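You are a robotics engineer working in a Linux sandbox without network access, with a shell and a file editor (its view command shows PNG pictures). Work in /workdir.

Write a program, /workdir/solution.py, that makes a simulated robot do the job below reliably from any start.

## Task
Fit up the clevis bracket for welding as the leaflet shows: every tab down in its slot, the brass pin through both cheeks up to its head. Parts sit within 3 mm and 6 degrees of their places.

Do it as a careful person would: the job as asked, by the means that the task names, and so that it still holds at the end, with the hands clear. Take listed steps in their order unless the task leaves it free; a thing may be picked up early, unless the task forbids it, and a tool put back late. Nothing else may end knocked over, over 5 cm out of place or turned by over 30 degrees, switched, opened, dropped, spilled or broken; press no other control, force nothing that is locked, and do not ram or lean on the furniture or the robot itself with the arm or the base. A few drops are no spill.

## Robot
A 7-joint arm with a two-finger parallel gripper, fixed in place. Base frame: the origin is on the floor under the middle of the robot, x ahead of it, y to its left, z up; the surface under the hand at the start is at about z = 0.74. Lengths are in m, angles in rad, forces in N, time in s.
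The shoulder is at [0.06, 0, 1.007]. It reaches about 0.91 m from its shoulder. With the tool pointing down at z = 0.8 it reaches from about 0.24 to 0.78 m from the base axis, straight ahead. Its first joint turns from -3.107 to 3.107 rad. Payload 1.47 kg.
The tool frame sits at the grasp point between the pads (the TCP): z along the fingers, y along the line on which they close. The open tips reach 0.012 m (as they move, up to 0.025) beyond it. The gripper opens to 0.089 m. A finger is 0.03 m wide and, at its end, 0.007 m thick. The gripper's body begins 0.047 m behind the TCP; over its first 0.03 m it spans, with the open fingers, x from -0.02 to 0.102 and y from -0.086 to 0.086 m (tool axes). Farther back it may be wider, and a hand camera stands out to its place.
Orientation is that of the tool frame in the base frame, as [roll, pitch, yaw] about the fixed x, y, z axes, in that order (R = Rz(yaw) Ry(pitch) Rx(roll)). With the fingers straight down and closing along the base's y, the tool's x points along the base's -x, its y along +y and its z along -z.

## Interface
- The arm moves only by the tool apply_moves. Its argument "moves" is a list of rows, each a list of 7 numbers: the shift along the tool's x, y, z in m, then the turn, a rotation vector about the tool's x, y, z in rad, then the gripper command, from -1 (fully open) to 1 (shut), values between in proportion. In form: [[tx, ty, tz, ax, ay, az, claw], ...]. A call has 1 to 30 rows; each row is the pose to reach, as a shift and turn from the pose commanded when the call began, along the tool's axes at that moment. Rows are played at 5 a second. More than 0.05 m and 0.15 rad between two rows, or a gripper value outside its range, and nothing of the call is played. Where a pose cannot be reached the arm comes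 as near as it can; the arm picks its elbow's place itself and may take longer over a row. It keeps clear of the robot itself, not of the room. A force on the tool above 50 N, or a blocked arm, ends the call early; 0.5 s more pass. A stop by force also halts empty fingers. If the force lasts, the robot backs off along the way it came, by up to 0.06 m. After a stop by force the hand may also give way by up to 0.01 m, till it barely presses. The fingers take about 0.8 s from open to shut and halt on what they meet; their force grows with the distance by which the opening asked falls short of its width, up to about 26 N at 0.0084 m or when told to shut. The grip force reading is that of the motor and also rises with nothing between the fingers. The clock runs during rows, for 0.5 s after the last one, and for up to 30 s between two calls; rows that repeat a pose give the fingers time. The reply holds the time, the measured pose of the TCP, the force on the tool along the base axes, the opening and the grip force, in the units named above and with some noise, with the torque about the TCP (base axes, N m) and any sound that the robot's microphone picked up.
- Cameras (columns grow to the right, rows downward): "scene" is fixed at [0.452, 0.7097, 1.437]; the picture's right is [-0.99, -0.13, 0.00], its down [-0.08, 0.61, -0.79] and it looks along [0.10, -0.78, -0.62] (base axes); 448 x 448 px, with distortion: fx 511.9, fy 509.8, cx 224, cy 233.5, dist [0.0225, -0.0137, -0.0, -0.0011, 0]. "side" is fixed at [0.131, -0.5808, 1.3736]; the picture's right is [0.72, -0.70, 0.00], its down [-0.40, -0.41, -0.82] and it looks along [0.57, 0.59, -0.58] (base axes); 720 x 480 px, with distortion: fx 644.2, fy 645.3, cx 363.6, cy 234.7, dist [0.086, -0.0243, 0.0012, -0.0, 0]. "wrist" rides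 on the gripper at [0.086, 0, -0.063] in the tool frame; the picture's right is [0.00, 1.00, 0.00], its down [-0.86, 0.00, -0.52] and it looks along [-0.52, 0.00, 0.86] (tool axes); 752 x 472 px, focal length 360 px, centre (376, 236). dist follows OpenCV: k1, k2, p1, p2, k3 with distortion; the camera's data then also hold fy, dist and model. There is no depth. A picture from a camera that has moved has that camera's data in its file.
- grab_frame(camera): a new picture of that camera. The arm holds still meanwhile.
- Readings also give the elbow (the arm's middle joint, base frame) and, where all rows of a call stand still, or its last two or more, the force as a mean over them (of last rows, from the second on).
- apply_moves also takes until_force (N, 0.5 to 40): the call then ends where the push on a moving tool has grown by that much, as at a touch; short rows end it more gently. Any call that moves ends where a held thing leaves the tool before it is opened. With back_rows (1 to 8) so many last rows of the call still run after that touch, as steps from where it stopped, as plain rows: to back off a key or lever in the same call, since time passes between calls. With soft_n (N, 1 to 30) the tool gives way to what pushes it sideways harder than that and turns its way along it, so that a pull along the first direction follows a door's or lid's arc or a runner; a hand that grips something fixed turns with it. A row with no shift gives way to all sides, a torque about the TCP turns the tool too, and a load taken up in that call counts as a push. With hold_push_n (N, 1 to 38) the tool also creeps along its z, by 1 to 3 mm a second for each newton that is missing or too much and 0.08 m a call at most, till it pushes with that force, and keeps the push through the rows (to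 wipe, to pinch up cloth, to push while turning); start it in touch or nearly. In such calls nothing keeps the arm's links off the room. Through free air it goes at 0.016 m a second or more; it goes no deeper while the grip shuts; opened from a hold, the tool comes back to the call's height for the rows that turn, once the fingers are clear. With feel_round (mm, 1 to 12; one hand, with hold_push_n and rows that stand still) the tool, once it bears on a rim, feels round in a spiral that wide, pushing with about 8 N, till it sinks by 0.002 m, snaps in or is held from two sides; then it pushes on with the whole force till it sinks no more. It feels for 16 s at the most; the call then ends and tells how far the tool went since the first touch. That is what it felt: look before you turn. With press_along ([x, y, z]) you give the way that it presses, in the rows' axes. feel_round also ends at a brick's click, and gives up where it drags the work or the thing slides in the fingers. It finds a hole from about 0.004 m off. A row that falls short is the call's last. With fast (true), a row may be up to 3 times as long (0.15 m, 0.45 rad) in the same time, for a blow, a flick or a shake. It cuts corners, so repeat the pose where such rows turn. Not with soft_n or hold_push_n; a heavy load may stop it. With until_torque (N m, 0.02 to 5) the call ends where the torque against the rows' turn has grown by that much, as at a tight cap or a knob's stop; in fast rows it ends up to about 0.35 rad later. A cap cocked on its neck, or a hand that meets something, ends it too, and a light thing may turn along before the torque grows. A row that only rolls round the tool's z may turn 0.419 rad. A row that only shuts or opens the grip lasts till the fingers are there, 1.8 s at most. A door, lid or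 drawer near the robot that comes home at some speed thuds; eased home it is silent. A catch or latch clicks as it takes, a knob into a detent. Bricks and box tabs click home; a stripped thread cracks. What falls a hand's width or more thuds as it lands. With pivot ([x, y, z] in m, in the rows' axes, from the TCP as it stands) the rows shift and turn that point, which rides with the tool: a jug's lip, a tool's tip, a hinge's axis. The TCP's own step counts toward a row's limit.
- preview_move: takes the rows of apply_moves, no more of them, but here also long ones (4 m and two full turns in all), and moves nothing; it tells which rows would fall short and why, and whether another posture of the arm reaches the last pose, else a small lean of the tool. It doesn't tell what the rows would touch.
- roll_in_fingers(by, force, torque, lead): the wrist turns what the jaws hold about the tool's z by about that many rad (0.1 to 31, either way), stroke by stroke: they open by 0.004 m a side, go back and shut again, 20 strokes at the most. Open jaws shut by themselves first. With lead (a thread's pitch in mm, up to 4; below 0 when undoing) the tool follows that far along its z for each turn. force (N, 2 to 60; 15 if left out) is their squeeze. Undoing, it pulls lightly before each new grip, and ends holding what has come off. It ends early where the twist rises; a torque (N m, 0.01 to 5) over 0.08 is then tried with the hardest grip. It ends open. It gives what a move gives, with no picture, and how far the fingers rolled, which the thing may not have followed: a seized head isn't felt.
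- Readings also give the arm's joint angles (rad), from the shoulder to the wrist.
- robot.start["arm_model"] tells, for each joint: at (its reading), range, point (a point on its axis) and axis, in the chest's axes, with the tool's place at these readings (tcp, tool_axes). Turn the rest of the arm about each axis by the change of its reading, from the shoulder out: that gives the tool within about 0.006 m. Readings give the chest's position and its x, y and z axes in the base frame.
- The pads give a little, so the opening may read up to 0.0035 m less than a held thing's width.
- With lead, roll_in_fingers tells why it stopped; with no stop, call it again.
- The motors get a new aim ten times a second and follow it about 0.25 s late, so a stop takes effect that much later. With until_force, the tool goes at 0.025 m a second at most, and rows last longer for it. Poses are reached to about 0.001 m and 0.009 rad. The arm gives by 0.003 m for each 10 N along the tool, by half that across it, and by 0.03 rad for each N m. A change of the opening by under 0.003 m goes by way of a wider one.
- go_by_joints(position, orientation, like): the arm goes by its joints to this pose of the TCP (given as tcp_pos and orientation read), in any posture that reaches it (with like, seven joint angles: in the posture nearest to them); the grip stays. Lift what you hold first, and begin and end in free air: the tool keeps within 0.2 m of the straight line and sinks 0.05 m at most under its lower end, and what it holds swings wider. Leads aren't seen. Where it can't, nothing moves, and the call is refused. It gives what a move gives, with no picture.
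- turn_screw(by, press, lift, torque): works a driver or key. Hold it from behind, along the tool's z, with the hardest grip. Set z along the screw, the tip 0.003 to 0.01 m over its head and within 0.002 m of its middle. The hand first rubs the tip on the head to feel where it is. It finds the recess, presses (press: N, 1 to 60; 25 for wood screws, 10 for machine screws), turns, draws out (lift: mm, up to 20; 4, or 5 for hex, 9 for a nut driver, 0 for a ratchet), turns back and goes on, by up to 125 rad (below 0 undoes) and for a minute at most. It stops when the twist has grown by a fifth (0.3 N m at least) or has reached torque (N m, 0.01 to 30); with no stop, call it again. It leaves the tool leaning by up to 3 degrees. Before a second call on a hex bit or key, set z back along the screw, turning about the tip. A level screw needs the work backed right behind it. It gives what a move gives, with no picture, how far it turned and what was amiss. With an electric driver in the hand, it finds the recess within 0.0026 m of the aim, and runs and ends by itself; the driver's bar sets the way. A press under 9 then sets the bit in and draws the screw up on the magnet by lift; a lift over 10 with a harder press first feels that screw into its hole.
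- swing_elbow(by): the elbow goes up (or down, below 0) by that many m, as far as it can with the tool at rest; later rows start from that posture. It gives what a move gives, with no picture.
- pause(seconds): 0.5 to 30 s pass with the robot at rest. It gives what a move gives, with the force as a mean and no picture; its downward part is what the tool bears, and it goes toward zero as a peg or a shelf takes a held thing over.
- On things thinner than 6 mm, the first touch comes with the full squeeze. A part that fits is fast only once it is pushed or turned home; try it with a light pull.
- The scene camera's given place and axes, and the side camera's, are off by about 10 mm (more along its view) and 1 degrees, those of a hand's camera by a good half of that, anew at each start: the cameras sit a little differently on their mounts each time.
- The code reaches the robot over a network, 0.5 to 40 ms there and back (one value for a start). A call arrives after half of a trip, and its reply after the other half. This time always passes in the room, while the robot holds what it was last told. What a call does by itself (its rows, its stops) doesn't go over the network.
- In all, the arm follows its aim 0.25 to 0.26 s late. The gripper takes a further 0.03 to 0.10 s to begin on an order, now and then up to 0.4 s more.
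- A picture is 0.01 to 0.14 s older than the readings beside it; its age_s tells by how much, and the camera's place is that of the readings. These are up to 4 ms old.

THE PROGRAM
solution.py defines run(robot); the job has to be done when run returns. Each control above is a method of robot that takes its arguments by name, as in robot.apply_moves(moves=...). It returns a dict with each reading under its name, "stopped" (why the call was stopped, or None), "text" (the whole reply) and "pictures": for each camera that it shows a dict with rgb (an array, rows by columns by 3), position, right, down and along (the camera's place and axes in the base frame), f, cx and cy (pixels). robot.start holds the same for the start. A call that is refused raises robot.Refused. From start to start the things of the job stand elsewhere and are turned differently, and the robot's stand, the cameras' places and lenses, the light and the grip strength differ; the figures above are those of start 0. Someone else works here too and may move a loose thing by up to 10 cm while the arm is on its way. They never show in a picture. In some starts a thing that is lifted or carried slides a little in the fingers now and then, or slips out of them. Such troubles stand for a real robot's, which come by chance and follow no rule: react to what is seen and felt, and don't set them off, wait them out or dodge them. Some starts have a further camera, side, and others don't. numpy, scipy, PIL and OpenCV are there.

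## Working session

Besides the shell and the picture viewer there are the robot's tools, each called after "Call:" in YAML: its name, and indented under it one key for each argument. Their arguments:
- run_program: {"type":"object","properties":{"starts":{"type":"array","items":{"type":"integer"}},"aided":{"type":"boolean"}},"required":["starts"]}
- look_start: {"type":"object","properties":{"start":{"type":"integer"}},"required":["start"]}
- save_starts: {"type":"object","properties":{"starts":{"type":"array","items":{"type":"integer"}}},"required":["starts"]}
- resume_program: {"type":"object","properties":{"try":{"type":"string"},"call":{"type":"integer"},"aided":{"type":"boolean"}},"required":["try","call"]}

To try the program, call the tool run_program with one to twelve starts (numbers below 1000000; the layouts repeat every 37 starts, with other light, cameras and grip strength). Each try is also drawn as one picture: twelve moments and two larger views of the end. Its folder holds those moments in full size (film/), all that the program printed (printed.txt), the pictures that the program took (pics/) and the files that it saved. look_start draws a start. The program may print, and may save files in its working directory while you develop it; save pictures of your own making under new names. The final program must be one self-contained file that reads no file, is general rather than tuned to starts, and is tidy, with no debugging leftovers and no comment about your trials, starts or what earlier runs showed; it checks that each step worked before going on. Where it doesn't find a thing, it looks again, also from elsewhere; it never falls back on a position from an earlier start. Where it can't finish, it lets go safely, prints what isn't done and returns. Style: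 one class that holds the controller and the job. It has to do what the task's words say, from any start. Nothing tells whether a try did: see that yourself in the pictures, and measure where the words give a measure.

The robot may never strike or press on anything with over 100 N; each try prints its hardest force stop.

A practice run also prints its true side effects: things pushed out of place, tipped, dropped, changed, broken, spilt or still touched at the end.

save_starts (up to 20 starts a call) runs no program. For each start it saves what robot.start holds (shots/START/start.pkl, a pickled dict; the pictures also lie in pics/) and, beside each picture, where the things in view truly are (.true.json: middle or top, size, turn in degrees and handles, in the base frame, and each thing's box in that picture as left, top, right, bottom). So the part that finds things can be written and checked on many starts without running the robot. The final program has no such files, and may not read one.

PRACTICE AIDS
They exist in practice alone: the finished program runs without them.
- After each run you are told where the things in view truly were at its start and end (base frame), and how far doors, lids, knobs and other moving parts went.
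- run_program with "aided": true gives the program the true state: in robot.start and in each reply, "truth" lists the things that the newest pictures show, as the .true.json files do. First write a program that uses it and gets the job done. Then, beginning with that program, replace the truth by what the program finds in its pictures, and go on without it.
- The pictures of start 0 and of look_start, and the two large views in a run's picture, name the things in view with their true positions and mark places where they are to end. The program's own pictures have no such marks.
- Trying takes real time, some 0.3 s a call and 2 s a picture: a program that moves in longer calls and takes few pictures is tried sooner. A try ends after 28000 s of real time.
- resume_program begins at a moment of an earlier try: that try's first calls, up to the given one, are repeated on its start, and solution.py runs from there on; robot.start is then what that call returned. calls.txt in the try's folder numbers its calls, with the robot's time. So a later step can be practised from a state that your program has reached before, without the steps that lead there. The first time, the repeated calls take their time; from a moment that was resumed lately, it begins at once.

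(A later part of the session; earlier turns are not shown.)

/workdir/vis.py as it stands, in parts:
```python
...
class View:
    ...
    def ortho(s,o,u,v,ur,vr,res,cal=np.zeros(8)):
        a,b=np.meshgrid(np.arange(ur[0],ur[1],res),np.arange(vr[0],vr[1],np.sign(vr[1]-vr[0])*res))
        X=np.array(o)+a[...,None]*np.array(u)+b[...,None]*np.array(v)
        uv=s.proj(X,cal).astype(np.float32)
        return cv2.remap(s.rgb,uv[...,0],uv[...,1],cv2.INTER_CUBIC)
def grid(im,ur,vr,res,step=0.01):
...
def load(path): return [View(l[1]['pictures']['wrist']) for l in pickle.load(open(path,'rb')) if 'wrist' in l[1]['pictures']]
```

```bash
cd /workdir; grep -v "0.277, 0.765\|0.223, 0.765\|0.331, 0.765\|0.293, 0.785\|^chest\|^elbow" runs/007_start0/printed.txt | head -92 | sed "s/'size': \[[^]]*\], //; s/'name': //" | cut -c1-230;  python3 -c "
import pickle
L=pickle.load(open('runs/007_start0/log.pkl','rb'))
print([(i,l[0][0],list(l[1]['pictures'])[0][:2]) for i,l in enumerate(L)])"
```

```text
joints time: 5.3
tcp_pos: [0.5001, 0.0503, 0.9998]
orientation: [-3.14, 0.0, -1.571]
force: [-0.4, 0.3, 0.1]
torque: [0.01, 0.02, -0.02]
width: 0.089
gripper_force: 0.0
joint angles: [0.126, -0.11, -0.01, 2.066, -0.002, 1.183, 1.686]
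move [0.5744 0.1796 0.876 ] err [-0.6  1.   1.3] [-2.  4.  2.] None [0.206, 0.346, 0.147, 1.864, -0.061, 0.941, 1.95] [0.9, 0.2, -0.1]
move [0.5744 0.1796 0.826 ] err [ 0.4 -0.1  1.9] [-0. -4. -0.] None [0.215, 0.421, 0.133, 1.911, -0.075, 0.812, 1.958] [-0.5, 0.0, 0.2]
move [0.5744 0.1796 0.826 ] err [ 0.2  0.  -1.7] [-0. -4. -0.] None [0.215, 0.426, 0.133, 1.915, -0.077, 0.803, 1.96] [-1.2, -0.1, -1.1]
move [0.5744 0.1796 0.826 ] err [-0.6 -0.4 -0.7] [-2.  5. -0.] None [0.215, 0.428, 0.133, 1.908, -0.075, 0.817, 1.957] [-0.3, 0.2, -0.5]
move [0.5744 0.1796 0.826 ] err [ 0.4 -0.1  0.3] [-2.  5. -0.] None [0.215, 0.428, 0.133, 1.902, -0.073, 0.822, 1.957] [0.1, 0.4, 0.1]
move [0.5744 0.1796 0.826 ] err [-0.4  0.2 -0.6] [ 9. -2. -0.] None [0.209, 0.422, 0.136, 1.92, -0.066, 0.801, 1.95] [0.6, 0.4, -0.1]
    {'web plate', 'centre': [0.575, 0.179, 0.763], 'yaw': -90.0, 'tilt': 0, 'foot_top_z': [0.743, 0.784]}
move [0.5744 0.1796 0.786 ] err [-0.2 -1.9  0.7] [-0. -4. -0.] None [0.222, 0.494, 0.119, 1.936, -0.087, 0.716, 1.963] [-0.5, 0.4, -0.3]
move [0.5744 0.1796 0.786 ] err [-0.4 -0.2 -0.1] [-0. -4. -0.] None [0.225, 0.496, 0.119, 1.934, -0.087, 0.714, 1.967] [0.1, 0.2, -0.4]
move [0.5744 0.1796 0.786 ] err [ 0.6  1.3 -0.1] [-2.  6. -0.] None [0.227, 0.504, 0.12, 1.918, -0.086, 0.73, 1.965] [0.4, 0.2, 0.5]
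    {'web plate', 'centre': [0.575, 0.179, 0.763], 'yaw': -90.0, 'tilt': 0, 'foot_top_z': [0.743, 0.784]}
grip 1 0.006 25.4 [0.2, 0.4, 0.8] [0.575  0.1809 0.7859]
    {'web plate', 'centre': [0.575, 0.179, 0.764], 'yaw': -90.0, 'tilt': 0, 'foot_top_z': [0.743, 0.784]}
move [0.575  0.1809 0.7979] err [-0.2  0.1 -0.5] [ 2. -0.  0.] None [0.225, 0.48, 0.12, 1.916, -0.08, 0.756, 1.962] [0.5, 0.0, -0.4]
move [0.5744 0.1796 0.886 ] err [-0.6  1.1 -0.8] [ 0.  2. -0.] None [0.223, 0.333, 0.127, 1.855, -0.051, 0.958, 1.943] [0.4, 0.4, -0.9]
time: 23.6
tcp_pos: [0.5739, 0.1807, 0.8854]
orientation: [3.14, 0.0, -1.571]
force: [0.3, -0.3, -1.1]
mean force: [0.0, 0.09, -0.54]
torque: [0.0, -0.03, 0.05]
width: 0.006
gripper_force: 25.4
joint angles: [0.223, 0.333, 0.127, 1.855, -0.051, 0.958, 1.944]
    {'web plate', 'centre': [0.574, 0.179, 0.863], 'yaw': -90.0, 'tilt': 0, 'foot_top_z': [0.843, 0.884]}
move [0.45  0.1   0.886] err [-0.4 -1.1 -0.8] [-0. -1. -0.] None [0.157, -0.11, 0.091, 2.416, 0.014, 0.836, 1.808] [0.1, 0.1, -0.3]
move [0.45  0.1   0.796] err [ 0.7 -0.6  0.9] [-2. -1. -0.] None [0.037, 0.03, 0.11, 2.71, -0.798, 0.079, 2.503] [-0.5, -1.1, -0.8]
move [0.4507 0.0994 0.7569] err [-0.9 -0.3 24.3] [-1.  0. -0.] stopped in row 2: the force on the tool changed by as much as was asked; the commanded pose now lies on the row's line, as far along as the tool got [0.066, 0.099, 0.0
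grip -1 0.0887 0.2 [1.5, -0.1, -0.1] [0.4497 0.0988 0.781 ]
move [0.4497 0.0988 0.901 ] err [ 1.9  1.9 -1.1] [ 5. -4. -3.] None [0.047, -0.134, 0.201, 2.391, 0.042, 0.878, 1.792] [0.4, -0.3, 0.0]
    {'web plate', 'centre': [0.451, 0.097, 0.743], 'yaw': -91.0, 'tilt': 90, 'foot_top_z': [0.74, 0.746]}
move [0.451  0.1333 0.7983] err [-0.2 -0.5  0.6] [-6. -1. -2.] None [0.204, 0.272, 0.309, 2.243, -0.588, 0.969, 2.506] [0.7, 0.2, -0.5]
    {'web plate', 'centre': [0.451, 0.097, 0.743], 'yaw': -91.0, 'tilt': 90, 'foot_top_z': [0.74, 0.746]}
move [0.451  0.1246 0.8031] err [0.2 0.  0.4] [-4.  3.  1.] None [0.115, 0.188, 0.311, 2.332, -0.464, 0.819, 2.344] [0.4, -0.5, -0.5]
    {'web plate', 'centre': [0.451, 0.097, 0.743], 'yaw': -91.0, 'tilt': 90, 'foot_top_z': [0.74, 0.746]}
move [0.4512 0.1246 0.9235] err [-1.8 -0.6 -0.4] [2. 2. 5.] None [0.037, -0.154, 0.264, 2.335, 0.052, 0.956, 1.833] [-1.1, -0.4, -1.5]
move [0.5744 0.2356 0.906 ] err [ 2.4  0.1 -0.5] [ 0. -0. -2.] None [0.056, 0.414, 0.436, 1.719, -0.197, 1.052, 0.559] [0.3, 0.7, 0.0]
move [0.5744 0.2356 0.856 ] err [-0.8 -0.4  1.2] [ 0. -2. -4.] None [0.068, 0.464, 0.414, 1.792, -0.227, 0.93, 0.583] [-0.1, 0.2, 0.1]
move [0.5744 0.2356 0.856 ] err [ 0.6 -0.7 -0.1] [-1. -2.  4.] None [0.068, 0.469, 0.414, 1.789, -0.229, 0.93, 0.576] [-1.3, -0.2, 0.0]
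move [0.5744 0.2356 0.856 ] err [ 0.4  0.3 -0.1] [-1. -2.  4.] None [0.07, 0.471, 0.414, 1.787, -0.23, 0.93, 0.578] [-0.3, 0.4, -0.2]
move [0.5744 0.2356 0.856 ] err [-0.7  0.2  0.2] [ 1.  7. -4.] None [0.07, 0.473, 0.414, 1.78, -0.225, 0.942, 0.583] [-0.5, -1.0, 1.0]
move [0.5744 0.2356 0.856 ] err [-0.8  0.2  0.2] [ 1. -2. -3.] None [0.07, 0.468, 0.414, 1.791, -0.229, 0.929, 0.585] [0.7, 0.2, -1.1]
    {'cheek plate', 'centre': [0.575, 0.235, 0.785], 'yaw': -90.0, 'tilt': 0, 'foot_top_z': [0.743, 0.826]}
move [0.5744 0.2356 0.816 ] err [1.3 0.4 0.6] [-0. -0.  3.] None [0.087, 0.538, 0.387, 1.808, -0.262, 0.848, 0.597] [0.0, -0.4, -0.7]
move [0.5744 0.2356 0.816 ] err [ 0.3  0.1 -0.3] [-0. -0.  3.] None [0.087, 0.536, 0.387, 1.813, -0.262, 0.843, 0.597] [-0.1, -0.1, -0.8]
move [0.5744 0.2356 0.816 ] err [-0.6  0.  -0.4] [-1.  0. -5.] None [0.089, 0.532, 0.387, 1.819, -0.26, 0.841, 0.606] [0.7, 0.4, 0.0]
    {'cheek plate', 'centre': [0.575, 0.235, 0.785], 'yaw': -90.0, 'tilt': 0, 'foot_top_z': [0.743, 0.826]}
grip 1 0.0082 26.2 [-0.7, -0.3, -0.6] [0.5738 0.2355 0.8156]
    {'cheek plate', 'centre': [0.575, 0.235, 0.785], 'yaw': -90.0, 'tilt': 1, 'foot_top_z': [0.743, 0.826]}
move [0.5738 0.2355 0.8276] err [ 0.5 -0.3 -1.6] [ 2. -0. -1.] None [0.084, 0.515, 0.391, 1.812, -0.25, 0.866, 0.599] [-0.4, 0.1, -3.2]
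move [0.5744 0.2356 0.916 ] err [-1.5 -0.6  1.2] [ 1.  1. -5.] None [0.068, 0.386, 0.421, 1.719, -0.176, 1.075, 0.552] [0.1, -0.6, -3.9]
time: 57.9
tcp_pos: [0.5733, 0.235, 0.9172]
orientation: [-3.141, 0.0, -0.005]
force: [-0.8, 0.1, -3.0]
mean force: [-0.2, 0.03, -2.85]
torque: [0.02, 0.02, 0.0]
width: 0.0082
gripper_force: 26.3
joint angles: [0.068, 0.386, 0.421, 1.719, -0.176, 1.073, 0.552]
    {'cheek plate', 'centre': [0.574, 0.235, 0.886], 'yaw': -90.0, 'tilt': 1, 'foot_top_z': [0.845, 0.928]}
move [ 0.42  -0.03   0.916] err [ 1.  -0.8  0.9] [2. 4. 4.] None [-0.243, -0.3, 0.152, 2.496, 0.056, 0.948, -0.134] [-0.7, 0.3, -3.5]
move [ 0.42  -0.03   0.826] err [ 3.2 -1.3 -0.3] [-2. -2. -4.] None [-0.22, -0.031, -0.021, 2.536, 0.489, 0.782, -0.613] [0.0, -0.3, -2.5]
move [ 0.4232 -0.0313  0.7857] err [-1.   1.7 23.5] [0. 2. 2.] stopped in row 2: the force on the tool changed by as much as was asked; the commanded pose now lies on the row's line, as far along as the tool got [-0.213, 0.01, -0.
grip -1 0.0889 0.6 [0.0, -1.2, -0.5] [ 0.4218 -0.0301  0.8092]
move [ 0.4218 -0.0301  0.9292] err [-0.5 -1.1 -0.4] [-2. -5. -0.] None [-0.215, -0.323, 0.124, 2.482, 0.045, 0.976, -0.124] [0.6, 0.4, -0.6]
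    {'cheek plate', 'centre': [0.423, -0.035, 0.744], 'yaw': 89.0, 'tilt': 90, 'foot_top_z': [0.74, 0.748]}
move [ 0.3867 -0.035   0.7993] err [0.1 0.9 0.7] [3. 3. 5.] None [0.422, -0.213, -0.487, 3.081, 0.298, -0.204, -0.389] [0.5, 0.1, -0.1]
    {'cheek plate', 'centre': [0.348, -0.073, 0.744], 'yaw': 96.0, 'tilt': 90, 'foot_top_z': [0.74, 0.748]}
move [ 0.423  -0.0074  0.8041] err [-1.4  0.9 -1.1] [-0. -2.  0.] None [-1.405, -0.461, 1.597, 2.608, 0.295, 0.597, 1.501] [-0.2, 0.2, 0.7]
    {'cheek plate', 'centre': [0.348, -0.073, 0.744], 'yaw': 96.0, 'tilt': 90, 'foot_top_z': [0.74, 0.748]}
move [ 0.4214 -0.0067  0.923 ] err [ 1.9 -2.1  2.6] [-3.  4. -2.] None [-0.998, -0.503, 0.902, 2.457, 0.445, 1.061, 1.182] [0.1, -0.2, 0.7]
move [ 0.45 -0.2   0.93] err [ 0.   1.1 -2.7] [ 2. -1. -3.] None [-1.265, -0.082, 0.778, 2.225, 0.072, 0.977, 1.045] [0.3, 0.5, 0.9]
move [ 0.6314 -0.1684  0.878 ] err [ 0.2 -1.3  1.8] [-0.  5. -2.] None [-0.726, 0.574, 0.552, 1.595, -0.332, 1.072, 3.06] [0.3, 1.0, 0.6]
move [ 0.6314 -0.1684  0.828 ] err [-0.9  3.5 -0.6] [ 2. -3.  2.] None [-0.67, 0.618, 0.469, 1.67, -0.33, 0.93, 3.063] [0.3, 0.8, 0.4]
move [ 0.6314 -0.1684  0.828 ] err [-0.2 -1.7 -0.1] [ 2. -3.  2.] None [-0.642, 0.614, 0.428, 1.66, -0.3, 0.929, 3.037] [0.1, 0.4, 0.5]
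move [ 0.6314 -0.1684  0.828 ] err [-0.3  0.6 -1.2] [0. 6. 2.] None [-0.635, 0.62, 0.426, 1.655, -0.302, 0.939, 3.042] [0.7, 0.2, -0.7]
move [ 0.6314 -0.1684  0.828 ] err [ 0.6 -0.4  0.4] [-8. -5.  2.] None [-0.634, 0.611, 0.422, 1.663, -0.307, 0.925, 3.046] [-0.3, 0.4, 0.0]
move [ 0.6314 -0.1684  0.828 ] err [0.6 0.8 0.3] [ 2. -5.  2.] None [-0.637, 0.613, 0.428, 1.66, -0.298, 0.929, 3.04] [-0.4, -0.7, 0.8]
    {'gusset', 'centre': [0.629, -0.169, 0.765], 'yaw': 0.0, 'tilt': 0, 'foot_top_z': [0.743, 0.786]}
move [ 0.6314 -0.1684  0.788 ] err [-1.8  0.5  0.5] [ 4.  4. -6.] None [-0.506, 0.649, 0.26, 1.686, -0.208, 0.838, 2.99] [-0.6, -0.1, 0.1]
move [ 0.6314 -0.1684  0.788 ] err [ 0.8 -0.7  0. ] [2. 2. 4.] None [-0.506, 0.658, 0.26, 1.672, -0.211, 0.841, 2.981] [-0.2, 0.0, -0.5]
move [ 0.6314 -0.1684  0.788 ] err [ 0.4  0.1 -0.2] [-8.  2. -6.] None [-0.497, 0.654, 0.253, 1.679, -0.216, 0.834, 2.998] [0.5, 0.3, 0.0]
    {'gusset', 'centre': [0.629, -0.169, 0.765], 'yaw': 0.0, 'tilt': 0, 'foot_top_z': [0.743, 0.786]}
[(0, 'w', 'wr'), (1, 'w', 'wr'), (2, 'w', 'wr'), (3, 'w', 'wr'), (4, 'w', 'si'), (5, 'w', 'sc'), (6, 'w', 'wr'), (7, 'w', 'wr'), (8, 'w', 'wr'), (9, 'w', 'wr'), (10, 'w', 'wr'), (11, 'c', 'wr'), (12, 'c', 'wr'), (13, 'c', 'wr'), (14, 'c', 'wr'), (15, 'c', 'si'), (16, 'c', 'sc'), (17, 'c', 'wr'), (18, 'c', 'wr'), (19, 'c', 'wr'), (20, 'c', 'wr'), (21, 'c', 'wr'), (22, 'g', 'wr'), (23, 'g', 'wr'), (24, 'g', 'wr'), (25, 'g', 'wr'), (26, 'g', 'si'), (27, 'g', 'sc'), (28, 'g', 'wr'), (29, 'g', 'wr'), (30, 'g', 'wr'), (31, 'g', 'wr'), (32, 'g', 'wr')]
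```

```bash
cd /workdir; python3 -c "
from vis import *
L=pickle.load(open('runs/007_start0/log.pkl','rb'))
V={i:View(l[1]['pictures']['wrist']) for i,l in enumerate(L) if 'wrist' in l[1]['pictures']}
cal=np.load('cal0.npy')[:8]
o=np.array([-.00056,.00065,-.0011])
res=0.00012
def g(i,p,a,ur,vr): 
    a=np.radians(a); u=np.array([np.cos(a),np.sin(a),0]); v=np.cross([0,0,1],u)
    im=V[i].ortho(np.array(p)+o,u,v,ur,vr,res,cal); im=(255*(im/255.)**0.7).astype(np.uint8); return grid(im,ur,vr,res)
a=g(7,[.451,.097,.746],-91,(-.025,.025),(.025,-.025))
b=g(30,[.427,-.199,.746],6,(-.025,.025),(.025,-.025))
c=g(20,[.348,-.073,.748],96-90,(-.05,.05),(.05,-.05))
l=np.vstack([a,b]); h=min(len(l),len(c))
cv2.imwrite('v/a.png',np.hstack([l[:h],c[:h]]))
ims=[V[i].rgb[100:,176:576,::-1] for i in (0,3,10,14,22,25)]
cv2.imwrite('v/b.png',np.vstack([np.hstack(ims[0::2]),np.hstack(ims[1::2])]))
"
```

```text
(no output)
```

View /workdir/v/a.png

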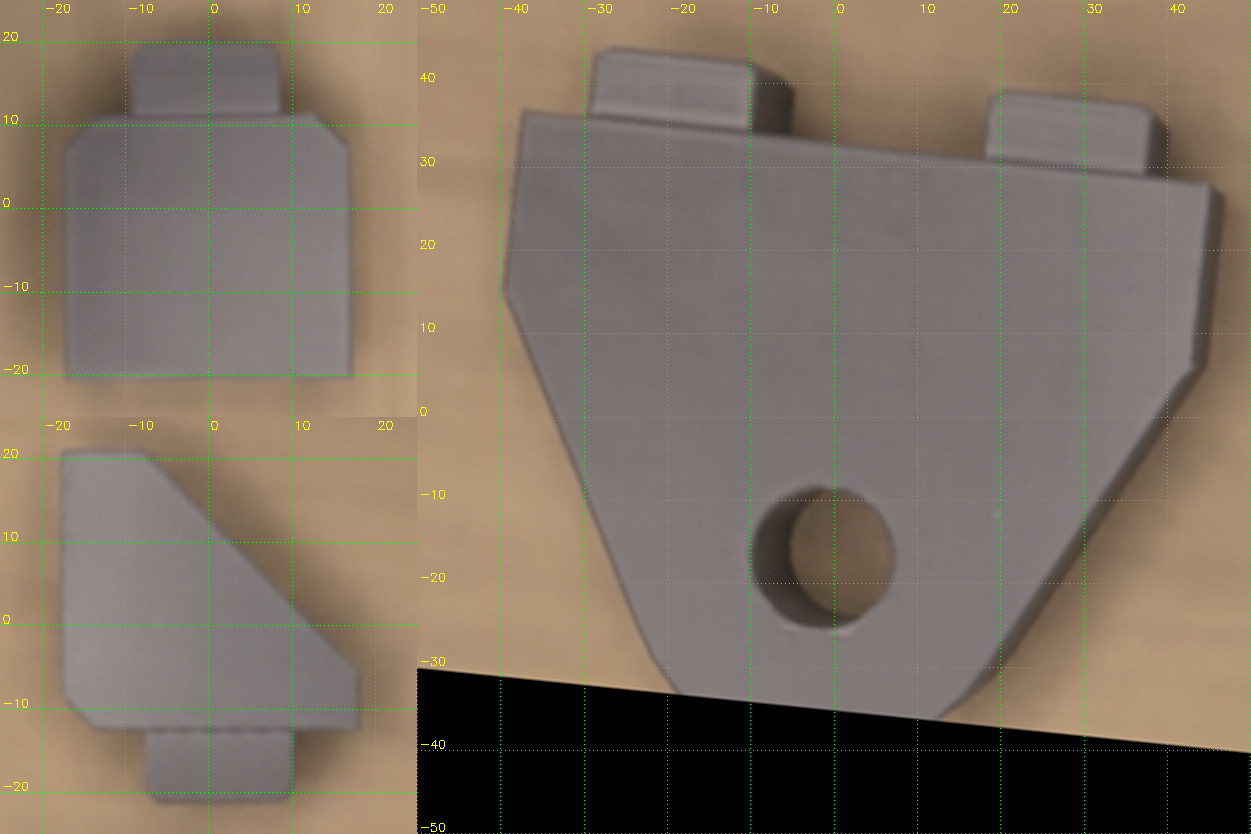

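View /workdir/v/b.png

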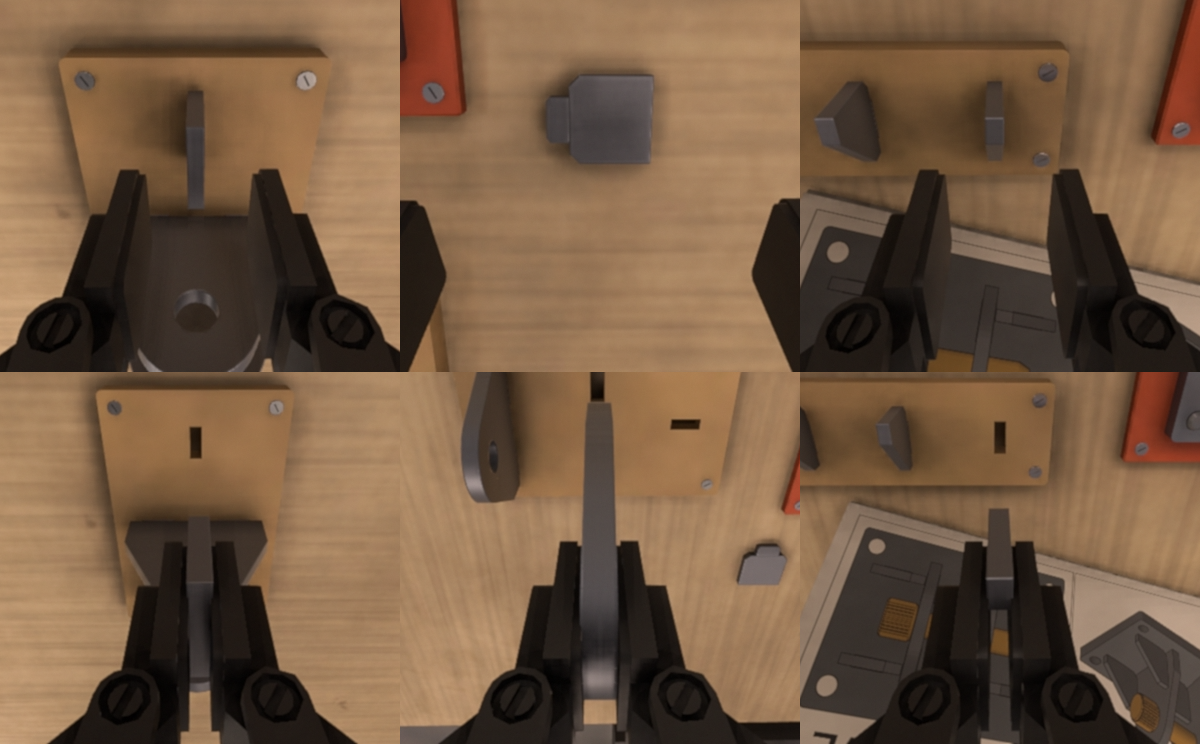

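```bash
cd /workdir; cat > solution.py <<'E'
import numpy as np, pickle
from scipy.spatial.transform import Rotation as Rot
H=np.pi/2
def Rdown(yaw=0,tilt=0,roll=0):
    return Rot.from_euler('z',yaw).as_matrix()@np.diag([-1.,1,-1])@Rot.from_euler('yx',[tilt,roll]).as_matrix()
def claw(w): return float(np.clip(1-2*w/0.089,-1,1))
UP=np.array([0,0,1.])
class C:
    def __init__(s,robot):
        s.r=robot; s.take(robot.start); s.claw=-1; s.log=[]; s.cp=s.p; s.cR=s.R; s.yaw=0; s.tilt=0
    def take(s,o):
        s.last=o; s.p=np.array(o['tcp_pos']); s.R=Rot.from_euler('xyz',o['orientation']).as_matrix(); s.q=np.array(o['joint angles']); return o
    def move(s,p,yaw=None,tilt=None,step=0.03,hold=0,**k):
        yaw=s.yaw if yaw is None else yaw; tilt=s.tilt if tilt is None else tilt; p=np.array(p,float)
        if abs(yaw-s.yaw)>2.5:
            s.move((s.cp+p)/2,(yaw+s.yaw)/2,(tilt+s.tilt)/2,step)
        n=int(max(1,np.ceil(np.linalg.norm(p-s.cp)/step),np.ceil(np.hypot(yaw-s.yaw,tilt-s.tilt)/0.12)))
        rows=[]
        for t in np.arange(1,n+1)/n:
            R=Rdown(s.yaw+t*(yaw-s.yaw),s.tilt+t*(tilt-s.tilt))
            rows.append([*(s.cR.T@(p-s.cp)*t),*Rot.from_matrix(s.cR.T@R).as_rotvec(),s.claw])
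        rows+=rows[-1:]*hold
        s.take(s.r.apply_moves(moves=rows,**k))
        R=Rdown(yaw,tilt); e=s.p-p; w=Rot.from_matrix(s.R@R.T).as_rotvec()
        s.yaw,s.tilt=yaw,tilt
        if s.last['stopped'] or k.get('hold_push_n') or k.get('soft_n') or np.linalg.norm(e)>0.004: s.cp=s.p
        else: s.cp=p
        s.cR=R if np.linalg.norm(w)<0.02 else s.R
        print(f"{s.last['time']:.0f} mv",np.round(p,4),'e',(e*1000).round(1),(w*1000).round(0),(s.last['stopped'] or '')[:60],s.last['force'],s.q[[0,2,3,6]].round(2),s.last['width'])
        ex=[l for l in s.last['text'].split('\n') if l.split(':')[0] not in ('time','tcp_pos','orientation','force','torque','width','gripper_force','joint angles','elbow','chest position','chest axes','mean force')]
        if ex: print('     ',ex)
    def joints(s,p,yaw,like):
        R=Rdown(yaw); s.take(s.r.go_by_joints(position=list(p),orientation=list(Rot.from_matrix(R).as_euler('xyz')),like=like)); s.cp=np.array(p); s.cR=R; s.yaw=yaw; s.tilt=0
    def grip(s,claw,n=1):
        s.claw=claw; s.take(s.r.apply_moves(moves=[[0]*6+[claw]]*n)); print('grip',round(claw,2),s.last['width'],s.last['gripper_force'],s.last['force'],s.p)
    def snap(s,name,cam='wrist'):
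        o=s.r.grab_frame(camera=cam); s.log.append((name,o,s.last)); return o
    def align(s,off,goal,n=3):
        for i in range(n):
            e=goal-(s.p+s.R@off)
            if np.linalg.norm(e[:2])<0.0004: break
            s.move(s.cp+[e[0],e[1],0],hold=1)
        print('   aligned',((goal-(s.p+s.R@off))*1000).round(2))
    def tilt_for(s,p,yaw):
        for t in np.arange(0,0.3,0.01):
            for sg in (1,-1):
                w=p-Rdown(yaw,sg*t)[:,2]*0.247-[0.06,0,1.007]
                if np.hypot(np.hypot(*w[:2])-0.076,w[2])<0.638: return sg*t
    def near(s,name,p):
        T=[t for t in s.snap(name)['truth'] if t['name']==name]
        if not T: print('   NOT SEEN'); return None
        t=min(T,key=lambda t:np.linalg.norm(np.array(t['centre'])-p))
        print('   truth',name,t['centre'],t['yaw'],t['tilt'],'in tool',(s.R.T@(np.array(t['centre'])-s.p)*1000).round(1)); return t
    def plate(s,name,foot,u,gu,gz,yaw0,goal,yaw1):
        tcp=foot+np.array(u)*gu+UP*gz
        tilt=s.tilt_for(tcp+UP*.03,yaw0); print('==',name,'tilt',tilt)
        tcp=tcp-UP*0.025-Rdown(yaw0,tilt)[:,2]*0.025
        s.claw=claw(0.026)
        s.move([tcp[0]-.05,tcp[1],0.9],yaw0,tilt); s.move(tcp+UP*.045)
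        s.near(name,foot)
        s.move(tcp,until_force=10)
        s.grip(1,2)
        off=s.R.T@(foot-s.p)
        s.near(name,foot)
        s.move(s.cp+UP*.015,until_force=20)
        s.move([s.cp[0]-.02,s.cp[1],max(0.86+gz,0.9)-.02])
        s.near(name,s.p)
        R=Rdown(yaw1,tilt); t=goal-R@off
        s.move([t[0],t[1],s.cp[2]],yaw1)
        s.near(name,s.p)
        if s.last['width']<0.003: print('DROPPED'); s.snap('x','scene'); s.snap('x','side'); return False
        s.move(t+UP*.022); s.move(t+UP*.012,hold=1)
        s.align(off,goal+UP*.012)
        s.near(name,s.p)
        s.move(s.cp-UP*.015,until_force=10)
        d=(s.p+s.R@off-goal); print('   foot',(d*1000).round(2))
        if d[2]>0.001:
            s.move(s.cp,hold=3,hold_push_n=12,feel_round=4,press_along=list(s.R.T@-UP))
            d=(s.p+s.R@off-goal); print('   foot after feel',(d*1000).round(2))
        s.grip(claw(0.016),3)
        s.move(s.cp+UP*.05,until_force=10); t=s.near(name,goal)
        s.move([s.cp[0],s.cp[1],.9])
        return True
def run(robot):
    c=C(robot)
    c.joints([0.5,0.05,1.0],H,[0,0.1,0,1.9,0,1.2,1.57])
    T=[t for t in robot.start['truth']+c.snap('a','scene')['truth'] if t['name']=='web plate']
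    B=np.array(T[0]['centre'])*[1,1,0]+[-.0005,-.179+.0005,0.757]
    f=B-UP*.015; g=B-UP*.009
    try:
        if not c.plate('web plate',f+[0,.179,0],[0,1,0],0,.009+.012+.05,H,g,H): return
        for y,gy in ((.235,-.022),(.293,.022)):
            if not c.plate('cheek plate',f+[0,y,0],[1,0,0],0,.009+.042+.05,2*H,g+[0,gy,0],2*H): return
        for y,gx,gy in ((-.169,.028,.0455),(-.223,-.028,.0455),(-.277,.028,-.0455),(-.331,-.028,-.0455)):
            if not c.plate('gusset',f+[.0555,y,0],[1,0,0],.002,.009+.013+.05,0,g+[gx,gy,0],H if gy>0 else 3*H): return
        print('== pin')
        pin=B+[-.045,-.212,.008]; tcp=pin+[0,-.0445,.013]
        c.claw=claw(.045)
        c.move([tcp[0],tcp[1],.9],3*H,0); c.move(tcp+UP*.05); c.near('alignment pin',pin)
        c.move(tcp,until_force=10); c.grip(1,2); off=c.R.T@(pin+[0,.048,0]-c.p); c.near('alignment pin',pin)
        c.move(c.cp+UP*.06); c.near('alignment pin',c.p)
        if c.last['width']<0.003: print('DROPPED'); return
        tip=B+[0,-.031,.05]
        c.move(tip-c.cR@off+[0,-.01,0]); c.move(tip-c.cR@off,hold=1); c.align(off,tip); c.near('alignment pin',c.p)
        c.move(c.cp+[0,.085,0],step=.005,until_force=15)
        print('   tip',((c.p+c.R@off-B)*1000).round(1))
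        c.grip(claw(.032),3); c.move(c.cp+UP*.1); c.near('alignment pin',c.p)
    finally:
        pickle.dump(c.log,open('log.pkl','wb'))
E
sed -i 's/tcp=tcp-UP\*0.025-Rdown(yaw0,tilt)\[:,2\]\*0.025/tcp=tcp-UP*0.05-Rdown(yaw0,tilt)[:,2]*0.025/; s/tilt=s.tilt_for(tcp+UP\*.03,yaw0)/tilt=s.tilt_for(tcp+UP*.0,yaw0)/' solution.py
```

```text
(no output)
```

Call:
run_program:
  starts: [0]
  aided: true

```text
start 0: the program ran to its end; ended at 253 s after 171 calls; force stops 0; side effects: none; picture: runs/008_start0/film.png
truly, at the start (base frame, m): cheek plate middle [0.575, 0.293, 0.785], turned -90.0 degrees; cheek plate middle [0.575, 0.235, 0.785], turned -90.0 degrees; web plate middle [0.575, 0.179, 0.763], turned -90.0 degrees; gusset middle [0.629, -0.169, 0.765], turned 0.0 degrees; gusset middle [0.629, -0.223, 0.765], turned 0.0 degrees; gusset middle [0.629, -0.277, 0.765], turned 0.0 degrees; gusset middle [0.629, -0.331, 0.765], turned 0.0 degrees; alignment pin middle [0.53, -0.212, 0.766], turned -91.0 degrees; slotted base plate middle [0.575, 0.0, 0.753], turned -90.0 degrees
truly, at the end (base frame, m): cheek plate middle [0.575, 0.019, 0.791], turned -90.0 degrees; cheek plate middle [0.662, -0.086, 0.753], turned 170.0 degrees; web plate middle [0.575, -0.001, 0.77], turned -90.0 degrees; gusset middle [0.603, 0.045, 0.771], turned 90.0 degrees; gusset middle [0.547, 0.045, 0.771], turned 90.0 degrees; gusset middle [0.603, -0.044, 0.771], turned -90.0 degrees; gusset middle [0.547, -0.045, 0.771], turned -90.0 degrees; alignment pin middle [0.574, 0.0, 0.804], turned 124.0 degrees; slotted base plate middle [0.575, 0.0, 0.753], turned -90.0 degrees; leaflet middle [0.835, -0.098, 0.873], turned -109.0 degrees
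.547, -0.045, 0.771] -90.0 0 in tool [ 2.   1.6 68.5]
234 mv [ 0.5464 -0.0456  0.9   ] e [-1.9 -0.7 -0.4] [-2.  4. -2.]  [-1.3, 0.0, -0.8] [-0.42  0.34  2.08 -1.62] 0.0159
      ["joints allow a turn about the tool's z of: [4.712, -1.396]"]
== pin
236 mv [ 0.5295 -0.256   0.9   ] e [-0.2 -0.5 -0.4] [-0.  2.  0.]  [0.4, 0.5, -0.1] [-0.65  0.16  1.88 -2.03] 0.0446
      ["joints allow a turn about the tool's z of: [5.236, -1.047]"]
237 mv [ 0.5295 -0.256   0.828 ] e [-1.4  0.6 -0.4] [-2.  2. -2.]  [-0.4, 0.3, -0.6] [-0.64  0.15  1.96 -2.01] 0.0446
      ["joints allow a turn about the tool's z of: [5.76, -1.571]"]
   truth alignment pin [0.53, -0.212, 0.766] -91.0 90 in tool [43.5  1.9 61.5]
240 mv [ 0.5295 -0.256   0.778 ] e [-3.   0.8  0.1] [-2.  2. -2.]  [-0.2, 0.7, 0.2] [-0.63  0.13  1.99 -2.  ] 0.0446
      ["joints allow a turn about the tool's z of: [5.76, -1.571]"]
grip 1 0.0238 25.9 [2.1, 0.2, 1.2] [ 0.528  -0.2552  0.779 ]
   truth alignment pin [0.529, -0.212, 0.767] -161.0 89 in tool [43.2  0.9 11.8]
242 mv [ 0.5295 -0.256   0.838 ] e [-2.   1.4  1.8] [-4.  2. -2.]  [0.0, 0.3, -2.1] [-0.64  0.15  1.96 -2.01] 0.0234
      ["joints allow a turn about the tool's z of: [5.76, -1.571]"]
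   truth alignment pin [0.528, -0.211, 0.828] -161.0 89 in tool [43.6  0.4 11.6]
244 mv [ 0.5732 -0.1323  0.8206] e [-1.1 -0.2  1.1] [-6.  2. -2.]  [0.2, 0.0, -1.4] [-0.44  0.21  1.98 -1.74] 0.0234
      ["joints allow a turn about the tool's z of: [5.585, -1.92]"]
245 mv [ 0.5732 -0.1223  0.8206] e [-0.5  0.4  1.2] [-4.  2. -2.]  [0.5, -0.2, -2.0] [-0.43  0.21  1.99 -1.72] 0.0234
      ["joints allow a turn about the tool's z of: [5.411, -1.92]"]
246 mv [ 0.5735 -0.1226  0.8206] e [-0.7  0.5  1.2] [-4.  2. -2.]  [0.7, 0.0, -2.8] [-0.43  0.21  1.99 -1.72] 0.0234
      ["joints allow a turn about the tool's z of: [5.411, -1.92]"]
   aligned [ 0.24 -0.1  -0.8 ]
   truth alignment pin [0.573, -0.079, 0.81] -160.0 88 in tool [43.1  0.1 11.6]
250 mv [ 0.5735 -0.0376  0.8206] e [-0.4  0.4 -0. ] [-3. -0. -7.]  [2.1, -0.5, -1.1] [-0.31  0.26  2.05 -1.54] 0.0234
      ["joints allow a turn about the tool's z of: [5.411, -2.094]"]
   tip [ 0.5 54.  49.7]
grip 0.28 0.0319 0.2 [0.3, 0.4, 0.2] [ 0.5727 -0.0371  0.8203]
252 mv [ 0.5735 -0.0376  0.9206] e [-1.5  1.   0.1] [-4. -1.  1.]  [0.1, 0.0, -0.4] [-0.33  0.28  1.95 -1.6 ] 0.0319
      ["joints allow a turn about the tool's z of: [4.712, -1.571]"]
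   truth alignment pin [0.574, 0.0, 0.804] 124.0 102 in tool [ 37.1   2.  116.6]
```

```bash
cd /workdir; grep -v "joints allow a turn" runs/008_start0/printed.txt | head -75 | cut -c1-200; grep -h "^ *\[" runs/008_start0/printed.txt | sed 's/"joints allow[^"]*"//' | sort | uniq -c | cut -c1-300
```

```text
== web plate tilt 0.0
7 mv [0.5245 0.1795 0.9   ] e [-0.2  1.1  2.8] [-4. -1. -0.]  [-0.2, 0.5, 1.1] [0.22 0.16 2.03 1.97] 0.026
8 mv [0.5745 0.1795 0.833 ] e [0.3 0.2 1.8] [-4. -1. -0.]  [0.1, -0.6, 0.5] [0.22 0.13 1.9  1.96] 0.026
   truth web plate [0.575, 0.179, 0.763] -90.0 0 in tool [ 0.4 -0.2 71.8]
11 mv [0.5745 0.1795 0.788 ] e [-0.6  0.8  0.3] [-4. -1. -0.]  [-1.2, -0.1, -1.1] [0.23 0.12 1.93 1.97] 0.026
grip 1 0.0059 25.4 [0.9, -0.1, 0.7] [0.5742 0.1802 0.7884]
   truth web plate [0.574, 0.179, 0.764] -90.0 0 in tool [ 1.1  0.2 24.4]
13 mv [0.5745 0.1795 0.803 ] e [-0.9  0.8  0.9] [-4. -1. -0.]  [-0.3, 0.9, -0.4] [0.23 0.12 1.92 1.96] 0.0059
15 mv [0.5545 0.1795 0.911 ] e [-0.7  1.  -0.4] [-4. -1. -0.]  [0.4, -1.1, 0.0] [0.23 0.13 1.91 1.95] 0.0059
   truth web plate [0.554, 0.179, 0.886] -90.0 0 in tool [ 1.4 -0.2 24.6]
16 mv [0.5743 0.001  0.911 ] e [-0.4  0.9  0.1] [-4. -1.  2.]  [-0.1, 0.2, -0.6] [ 0.01 -0.01  1.96  1.58] 0.0059
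   truth web plate [0.574, 0.0, 0.886] -90.0 0 in tool [ 1.8 -0.1 25.1]
18 mv [0.5743 0.001  0.8164] e [-0.2  0.6  1.1] [-4. -2. -0.]  [-0.5, -0.2, 0.8] [-0.04  0.04  2.05  1.6 ] 0.0059
19 mv [0.5743 0.001  0.8064] e [-0.2  0.7  0.6] [-4. -1. -0.]  [-0.4, 0.1, -0.1] [-0.04  0.04  2.06  1.6 ] 0.0059
20 mv [5.744e-01 5.000e-04 8.064e-01] e [-0.3  0.2  0.7] [-4. -1. -0.]  [0.5, -1.0, 0.0] [-0.04  0.04  2.06  1.59] 0.0059
21 mv [0.5746 0.001  0.8064] e [-0.6  0.7  0.5] [-4. -1. -0.]  [-0.1, -0.7, -0.4] [-0.04  0.04  2.06  1.6 ] 0.0059
22 mv [5.748e-01 5.000e-04 8.064e-01] e [-0.5  0.2  0.3] [-4. -1. -0.]  [-0.1, 0.1, -0.8] [-0.04  0.04  2.06  1.59] 0.0059
   aligned [-0.05  0.5  -0.3 ]
   truth web plate [0.574, -0.001, 0.782] -90.0 0 in tool [ 1.6  0.3 24.7]
23 mv [5.748e-01 5.000e-04 7.914e-01] e [0.3 0.2 2.6] [-4. -2. -0.]  [-1.7, 0.3, 5.0] [-0.04  0.04  2.06  1.6 ] 0.0059
   foot [ 0.9 -0.5 -0.4]
grip 0.64 0.0158 0.2 [0.3, 0.5, 0.3] [5.75e-01 7.00e-04 7.94e-01]
27 mv [5.748e-01 5.000e-04 8.414e-01] e [-2.2 -0.1 -0.5] [-4. -1. -0.]  [0.0, 0.4, 0.5] [-0.04  0.04  2.04  1.59] 0.0158
   truth web plate [0.575, 0.0, 0.769] -90.0 0 in tool [ 0.1 -2.4 71.9]
28 mv [5.748e-01 5.000e-04 9.000e-01] e [-1.8  1.5 -0.9] [-4. -1. -0.]  [0.3, 0.3, -0.6] [-0.03  0.04  1.98  1.58] 0.0158
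== cheek plate tilt 0.0
32 mv [0.5245 0.2355 0.9   ] e [-0.5  0.1 -1.4] [-2. -0.  4.]  [1.0, -0.8, -0.6] [0.15 0.35 1.95 0.54] 0.0261
33 mv [0.5745 0.2355 0.863 ] e [ 0.3  1.2 -0.5] [-1.  2.  2.]  [0.9, 0.2, 0.5] [0.16 0.31 1.78 0.54] 0.0261
   truth cheek plate [0.575, 0.235, 0.785] -90.0 0 in tool [ 0.4  1.7 77.5]
35 mv [0.5745 0.2355 0.818 ] e [-0.1  0.4  0.1] [-2. -0.  2.]  [0.1, 0.4, -0.3] [0.18 0.29 1.82 0.55] 0.0261
grip 1 0.0078 26.3 [0.6, -0.7, 0.5] [0.5744 0.2358 0.8182]
   truth cheek plate [0.575, 0.236, 0.785] -90.0 1 in tool [ 0.6 -0.3 33.2]
38 mv [0.5745 0.2355 0.833 ] e [-0.3  0.4 -0.6] [-2.  2.  2.]  [-0.3, -0.6, -2.4] [0.17 0.29 1.81 0.55] 0.0078
39 mv [0.5545 0.2355 0.941 ] e [-0.6  0.2  1.1] [-1. -0.  2.]  [0.6, 0.2, -1.9] [0.16 0.32 1.76 0.52] 0.0078
   truth cheek plate [0.554, 0.236, 0.908] -90.0 1 in tool [ 0.1 -0.3 34.1]
42 mv [ 0.5744 -0.0213  0.941 ] e [ 0.4  0.7 -1.6] [-1.  2.  2.]  [-0.7, 1.0, -3.0] [-0.16  0.13  1.91 -0.02] 0.0078
   truth cheek plate [0.575, -0.021, 0.906] -90.0 1 in tool [ 0.3  0.4 33.4]
43 mv [ 0.5744 -0.0213  0.8462] e [ 4.4 -1.9  9.1] [-5. -9. -1.]  [-2.3, -2.3, 9.7] [-0.21  0.17  2.01  0.01] 0.0078
44 mv [ 0.5744 -0.0213  0.8362] e [ 3.9 -3.2  9.7] [ -4. -24.  -5.]  [-1.3, -4.1, 24.5] [-0.21  0.17  2.04  0.01] 0.0078
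45 mv [ 0.5726 -0.021   0.8459] e [2.  0.9 0.6] [ -9. -12.  -0.]  [2.6, -3.9, 22.3] [-0.2   0.17  2.04  0.02] 0.0078
46 mv [ 0.5715 -0.0216  0.8459] e [1.  1.9 0.3] [ -6. -12.   2.]  [2.3, -3.0, 22.7] [-0.2   0.17  2.05  0.02] 0.0078
47 mv [ 0.5724 -0.0228  0.8459] e [ 1.1  2.5 -0.1] [ -6. -10.   2.]  [1.5, -3.9, 22.3] [-0.2   0.17  2.04  0.01] 0.0078
   aligned [ 0.14 -0.6  -9.61]
   truth cheek plate [0.574, -0.02, 0.822] -90.0 1 in tool [ 0.3 -0.4 23.8]
48 mv [ 0.5724 -0.0228  0.8309] e [ 2.1  1.7 11.6] [-7. -9.  2.] stopped in row 1: the force on the tool changed by as much a [-0.9, -0.3, -2.9] [-0.2   0.17  2.04  0.02] 0.0078
   foot [ 0.79 -0.28 18.31]
65 mv [ 0.5745 -0.0211  0.8425] e [ 3.6  3.4 -2.9] [ -4. -11.   5.]  [-2.3, 1.0, 6.9] [-0.19  0.17  2.03  0.02] 0.0078
   foot after feel [ 4.54  3.35 15.41]
grip 0.64 0.0163 0.1 [0.1, 0.7, 0.2] [ 0.5783 -0.0178  0.8392]
70 mv [ 0.5781 -0.0177  0.8896] e [-1.1 -0.3 -5.8] [ -4. -11.   5.]  [-0.4, -0.6, 0.4] [-0.19  0.17  1.99  0.  ] 0.0163
   truth cheek plate [0.659, -0.086, 0.753] 172.0 98 in tool [ 80.2  67.9 131.9]
70 mv [ 0.577 -0.018  0.9  ] e [-1.  -0.1 -0.8] [-4. -9.  5.]  [-1.4, 0.7, -0.2] [-0.19  0.17  1.97 -0.  ] 0.0163
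== cheek plate tilt 0.0
73 mv [0.5245 0.2935 0.9   ] e [-0.3 -0.7 -1.6] [ -8. -10.   2.]  [0.6, 1.0, -0.1] [0.24 0.36 1.83 0.67] 0.0258
74 mv [0.5745 0.2935 0.863 ] e [ 1.  -1.1 -2.1] [-5. -9.  3.]  [-0.1, -0.5, 0.2] [0.25 0.32 1.66 0.64] 0.0258
   truth cheek plate [0.575, 0.293, 0.785] -90.0 0 in tool [-1.2 -1.  75.9]
77 mv [0.5745 0.2935 0.818 ] e [ 0.6 -1.4 -2.1] [ -5. -10.   2.]  [0.1, 0.0, -0.5] [0.26 0.3  1.7  0.66] 0.0258
grip 1 0.0078 25.9 [-1.4, -0.5, 0.3] [0.5747 0.2925 0.817 ]
   truth cheek plate [0.575, 0.292, 0.785] -90.0 0 in tool [-0.   0.4 32. ]
79 mv [0.5745 0.2935 0.833 ] e [-0.2 -1.8 -1.9] [-5. -9.  2.]  [-0.8, -0.7, -3.3] [0.26 0.31 1.69 0.65] 0.0078
81 mv [0.5545 0.2935 0.941 ] e [-0.6  0.1 -0.7] [-5. -7.  2.]  [0.7, -0.1, -3.3] [0.25 0.34 1.64 0.63] 0.0078
   truth cheek plate [0.554, 0.294, 0.908] -90.0 0 in tool [-0.1 -0.5 32.3]
83 mv [0.5754 0.0213 0.941 ] e [1.3 0.7 1.2] [-3. -9.  3.]  [-0.5, 0.4, -2.9] [-0.1   0.16  1.91  0.07] 0.0078
   truth cheek plate [0.577, 0.022, 0.909] -90.0 0 in tool [ 0.  -0.1 33.2]
85 mv [0.5754 0.0213 0.845 ] e [ 3.2 -0.2  9.6] [ -4. -16.   5.]  [-1.3, 2.2, 8.8] [-0.1   0.15  2.02  0.08] 0.0078
86 mv [0.5754 0.0213 0.835 ] e [ 5.7  1.2 12.8] [ -1. -37.   5.]  [0.5, 2.4, 24.7] [-0.14  0.2   2.04  0.1 ] 0.0078
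87 mv [0.5727 0.0214 0.8478] e [ 2.2  1.2 -0.1] [ -6. -16.  -0.]  [3.4, 3.1, 24.4] [-0.14  0.2   2.04  0.11] 0.0078
88 mv [0.572  0.0205 0.8478] e [ 1.7  1.8 -0.5] [ -6. -16.  -0.]  [3.3, 4.3, 23.3] [-0.14  0.2   2.05  0.11] 0.0078
89 mv [0.5726 0.02   0.8478] e [ 1.2  2.1 -0.8] [ -4. -14.  -0.]  [2.1, 4.8, 24.3] [-0.14  0.2   2.04  0.1 ] 0.0078
   aligned [  0.6   -0.53 -12.  ]
   truth cheek plate [0.574, 0.022, 0.822] -90.0 2 in tool [-0.2  0.  25. ]
90 mv [0.5726 0.02   0.8328] e [ 1.7  1.5 12.2] [ -4. -16.  -0.] stopped in row 1: the force on the tool changed by as much a [0.6, -0.4, -3.3] [-0.14  0.19  2.05  0.1 ] 0.0078
   foot [ 0.05 -0.07 22.  ]
109 mv [0.5743 0.0215 0.845 ] e [ -0.7   3.1 -30.3] [-33. -21.  10.]  [-1.8, -12.0, 7.6] [-0.09  0.16  2.07  0.15] 0.0078
   foot after feel [-0.26  0.78 -8.29]
      3       [, "stopped in row 1: the force on the tool changed by as much as was asked; the commanded pose now lies on the row's line, as far along as the tool got"]
      1       [, 'the tool went since the first touch: [-0.0008, 0.0029, -0.0003]']
      1       [, 'the tool went since the first touch: [0.0022, 0.0045, 0.0002]']
    101       []
```

View /workdir/runs/008_start0/film.png

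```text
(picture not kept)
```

```bash
cd /workdir; python3 - <<'E'
s=open('solution.py').read()
s=s.replace("s.move(t+UP*.022); s.move(t+UP*.012,hold=1)","out=np.array([0,0 if name[0]=='w' else np.sign(goal[1]-s.B[1])*.004,0]); s.move(t+UP*.05+out); s.move(t+UP*.016+out,until_force=8); s.move(t+UP*.012,hold=1)")
s=s.replace("f=B-UP*.015;","c.B=B; f=B-UP*.015;")
s=s.replace("s.cR=R if np.linalg.norm(w)<0.02 else s.R","s.cR=R if np.linalg.norm(w)<0.02 and not k.get('hold_push_n') else s.R")
s=s.replace("'mean force')]","'mean force',\"joints allow a turn about the tool's z of\") and not l.startswith('stopped')]")
s=s.replace("        pickle.dump(c.log","        pickle.dump(c.log")
s=s.replace("T=[t for t in robot.start['truth']+c.snap('a','scene')['truth'] if t['name']=='web plate']","T=[t for t in robot.start['truth']+c.snap('a')['truth'] if t['name']=='web plate']")
open('solution.py','w').write(s)
E
cp solution.py baseline.py
```

```text
(no output)
```

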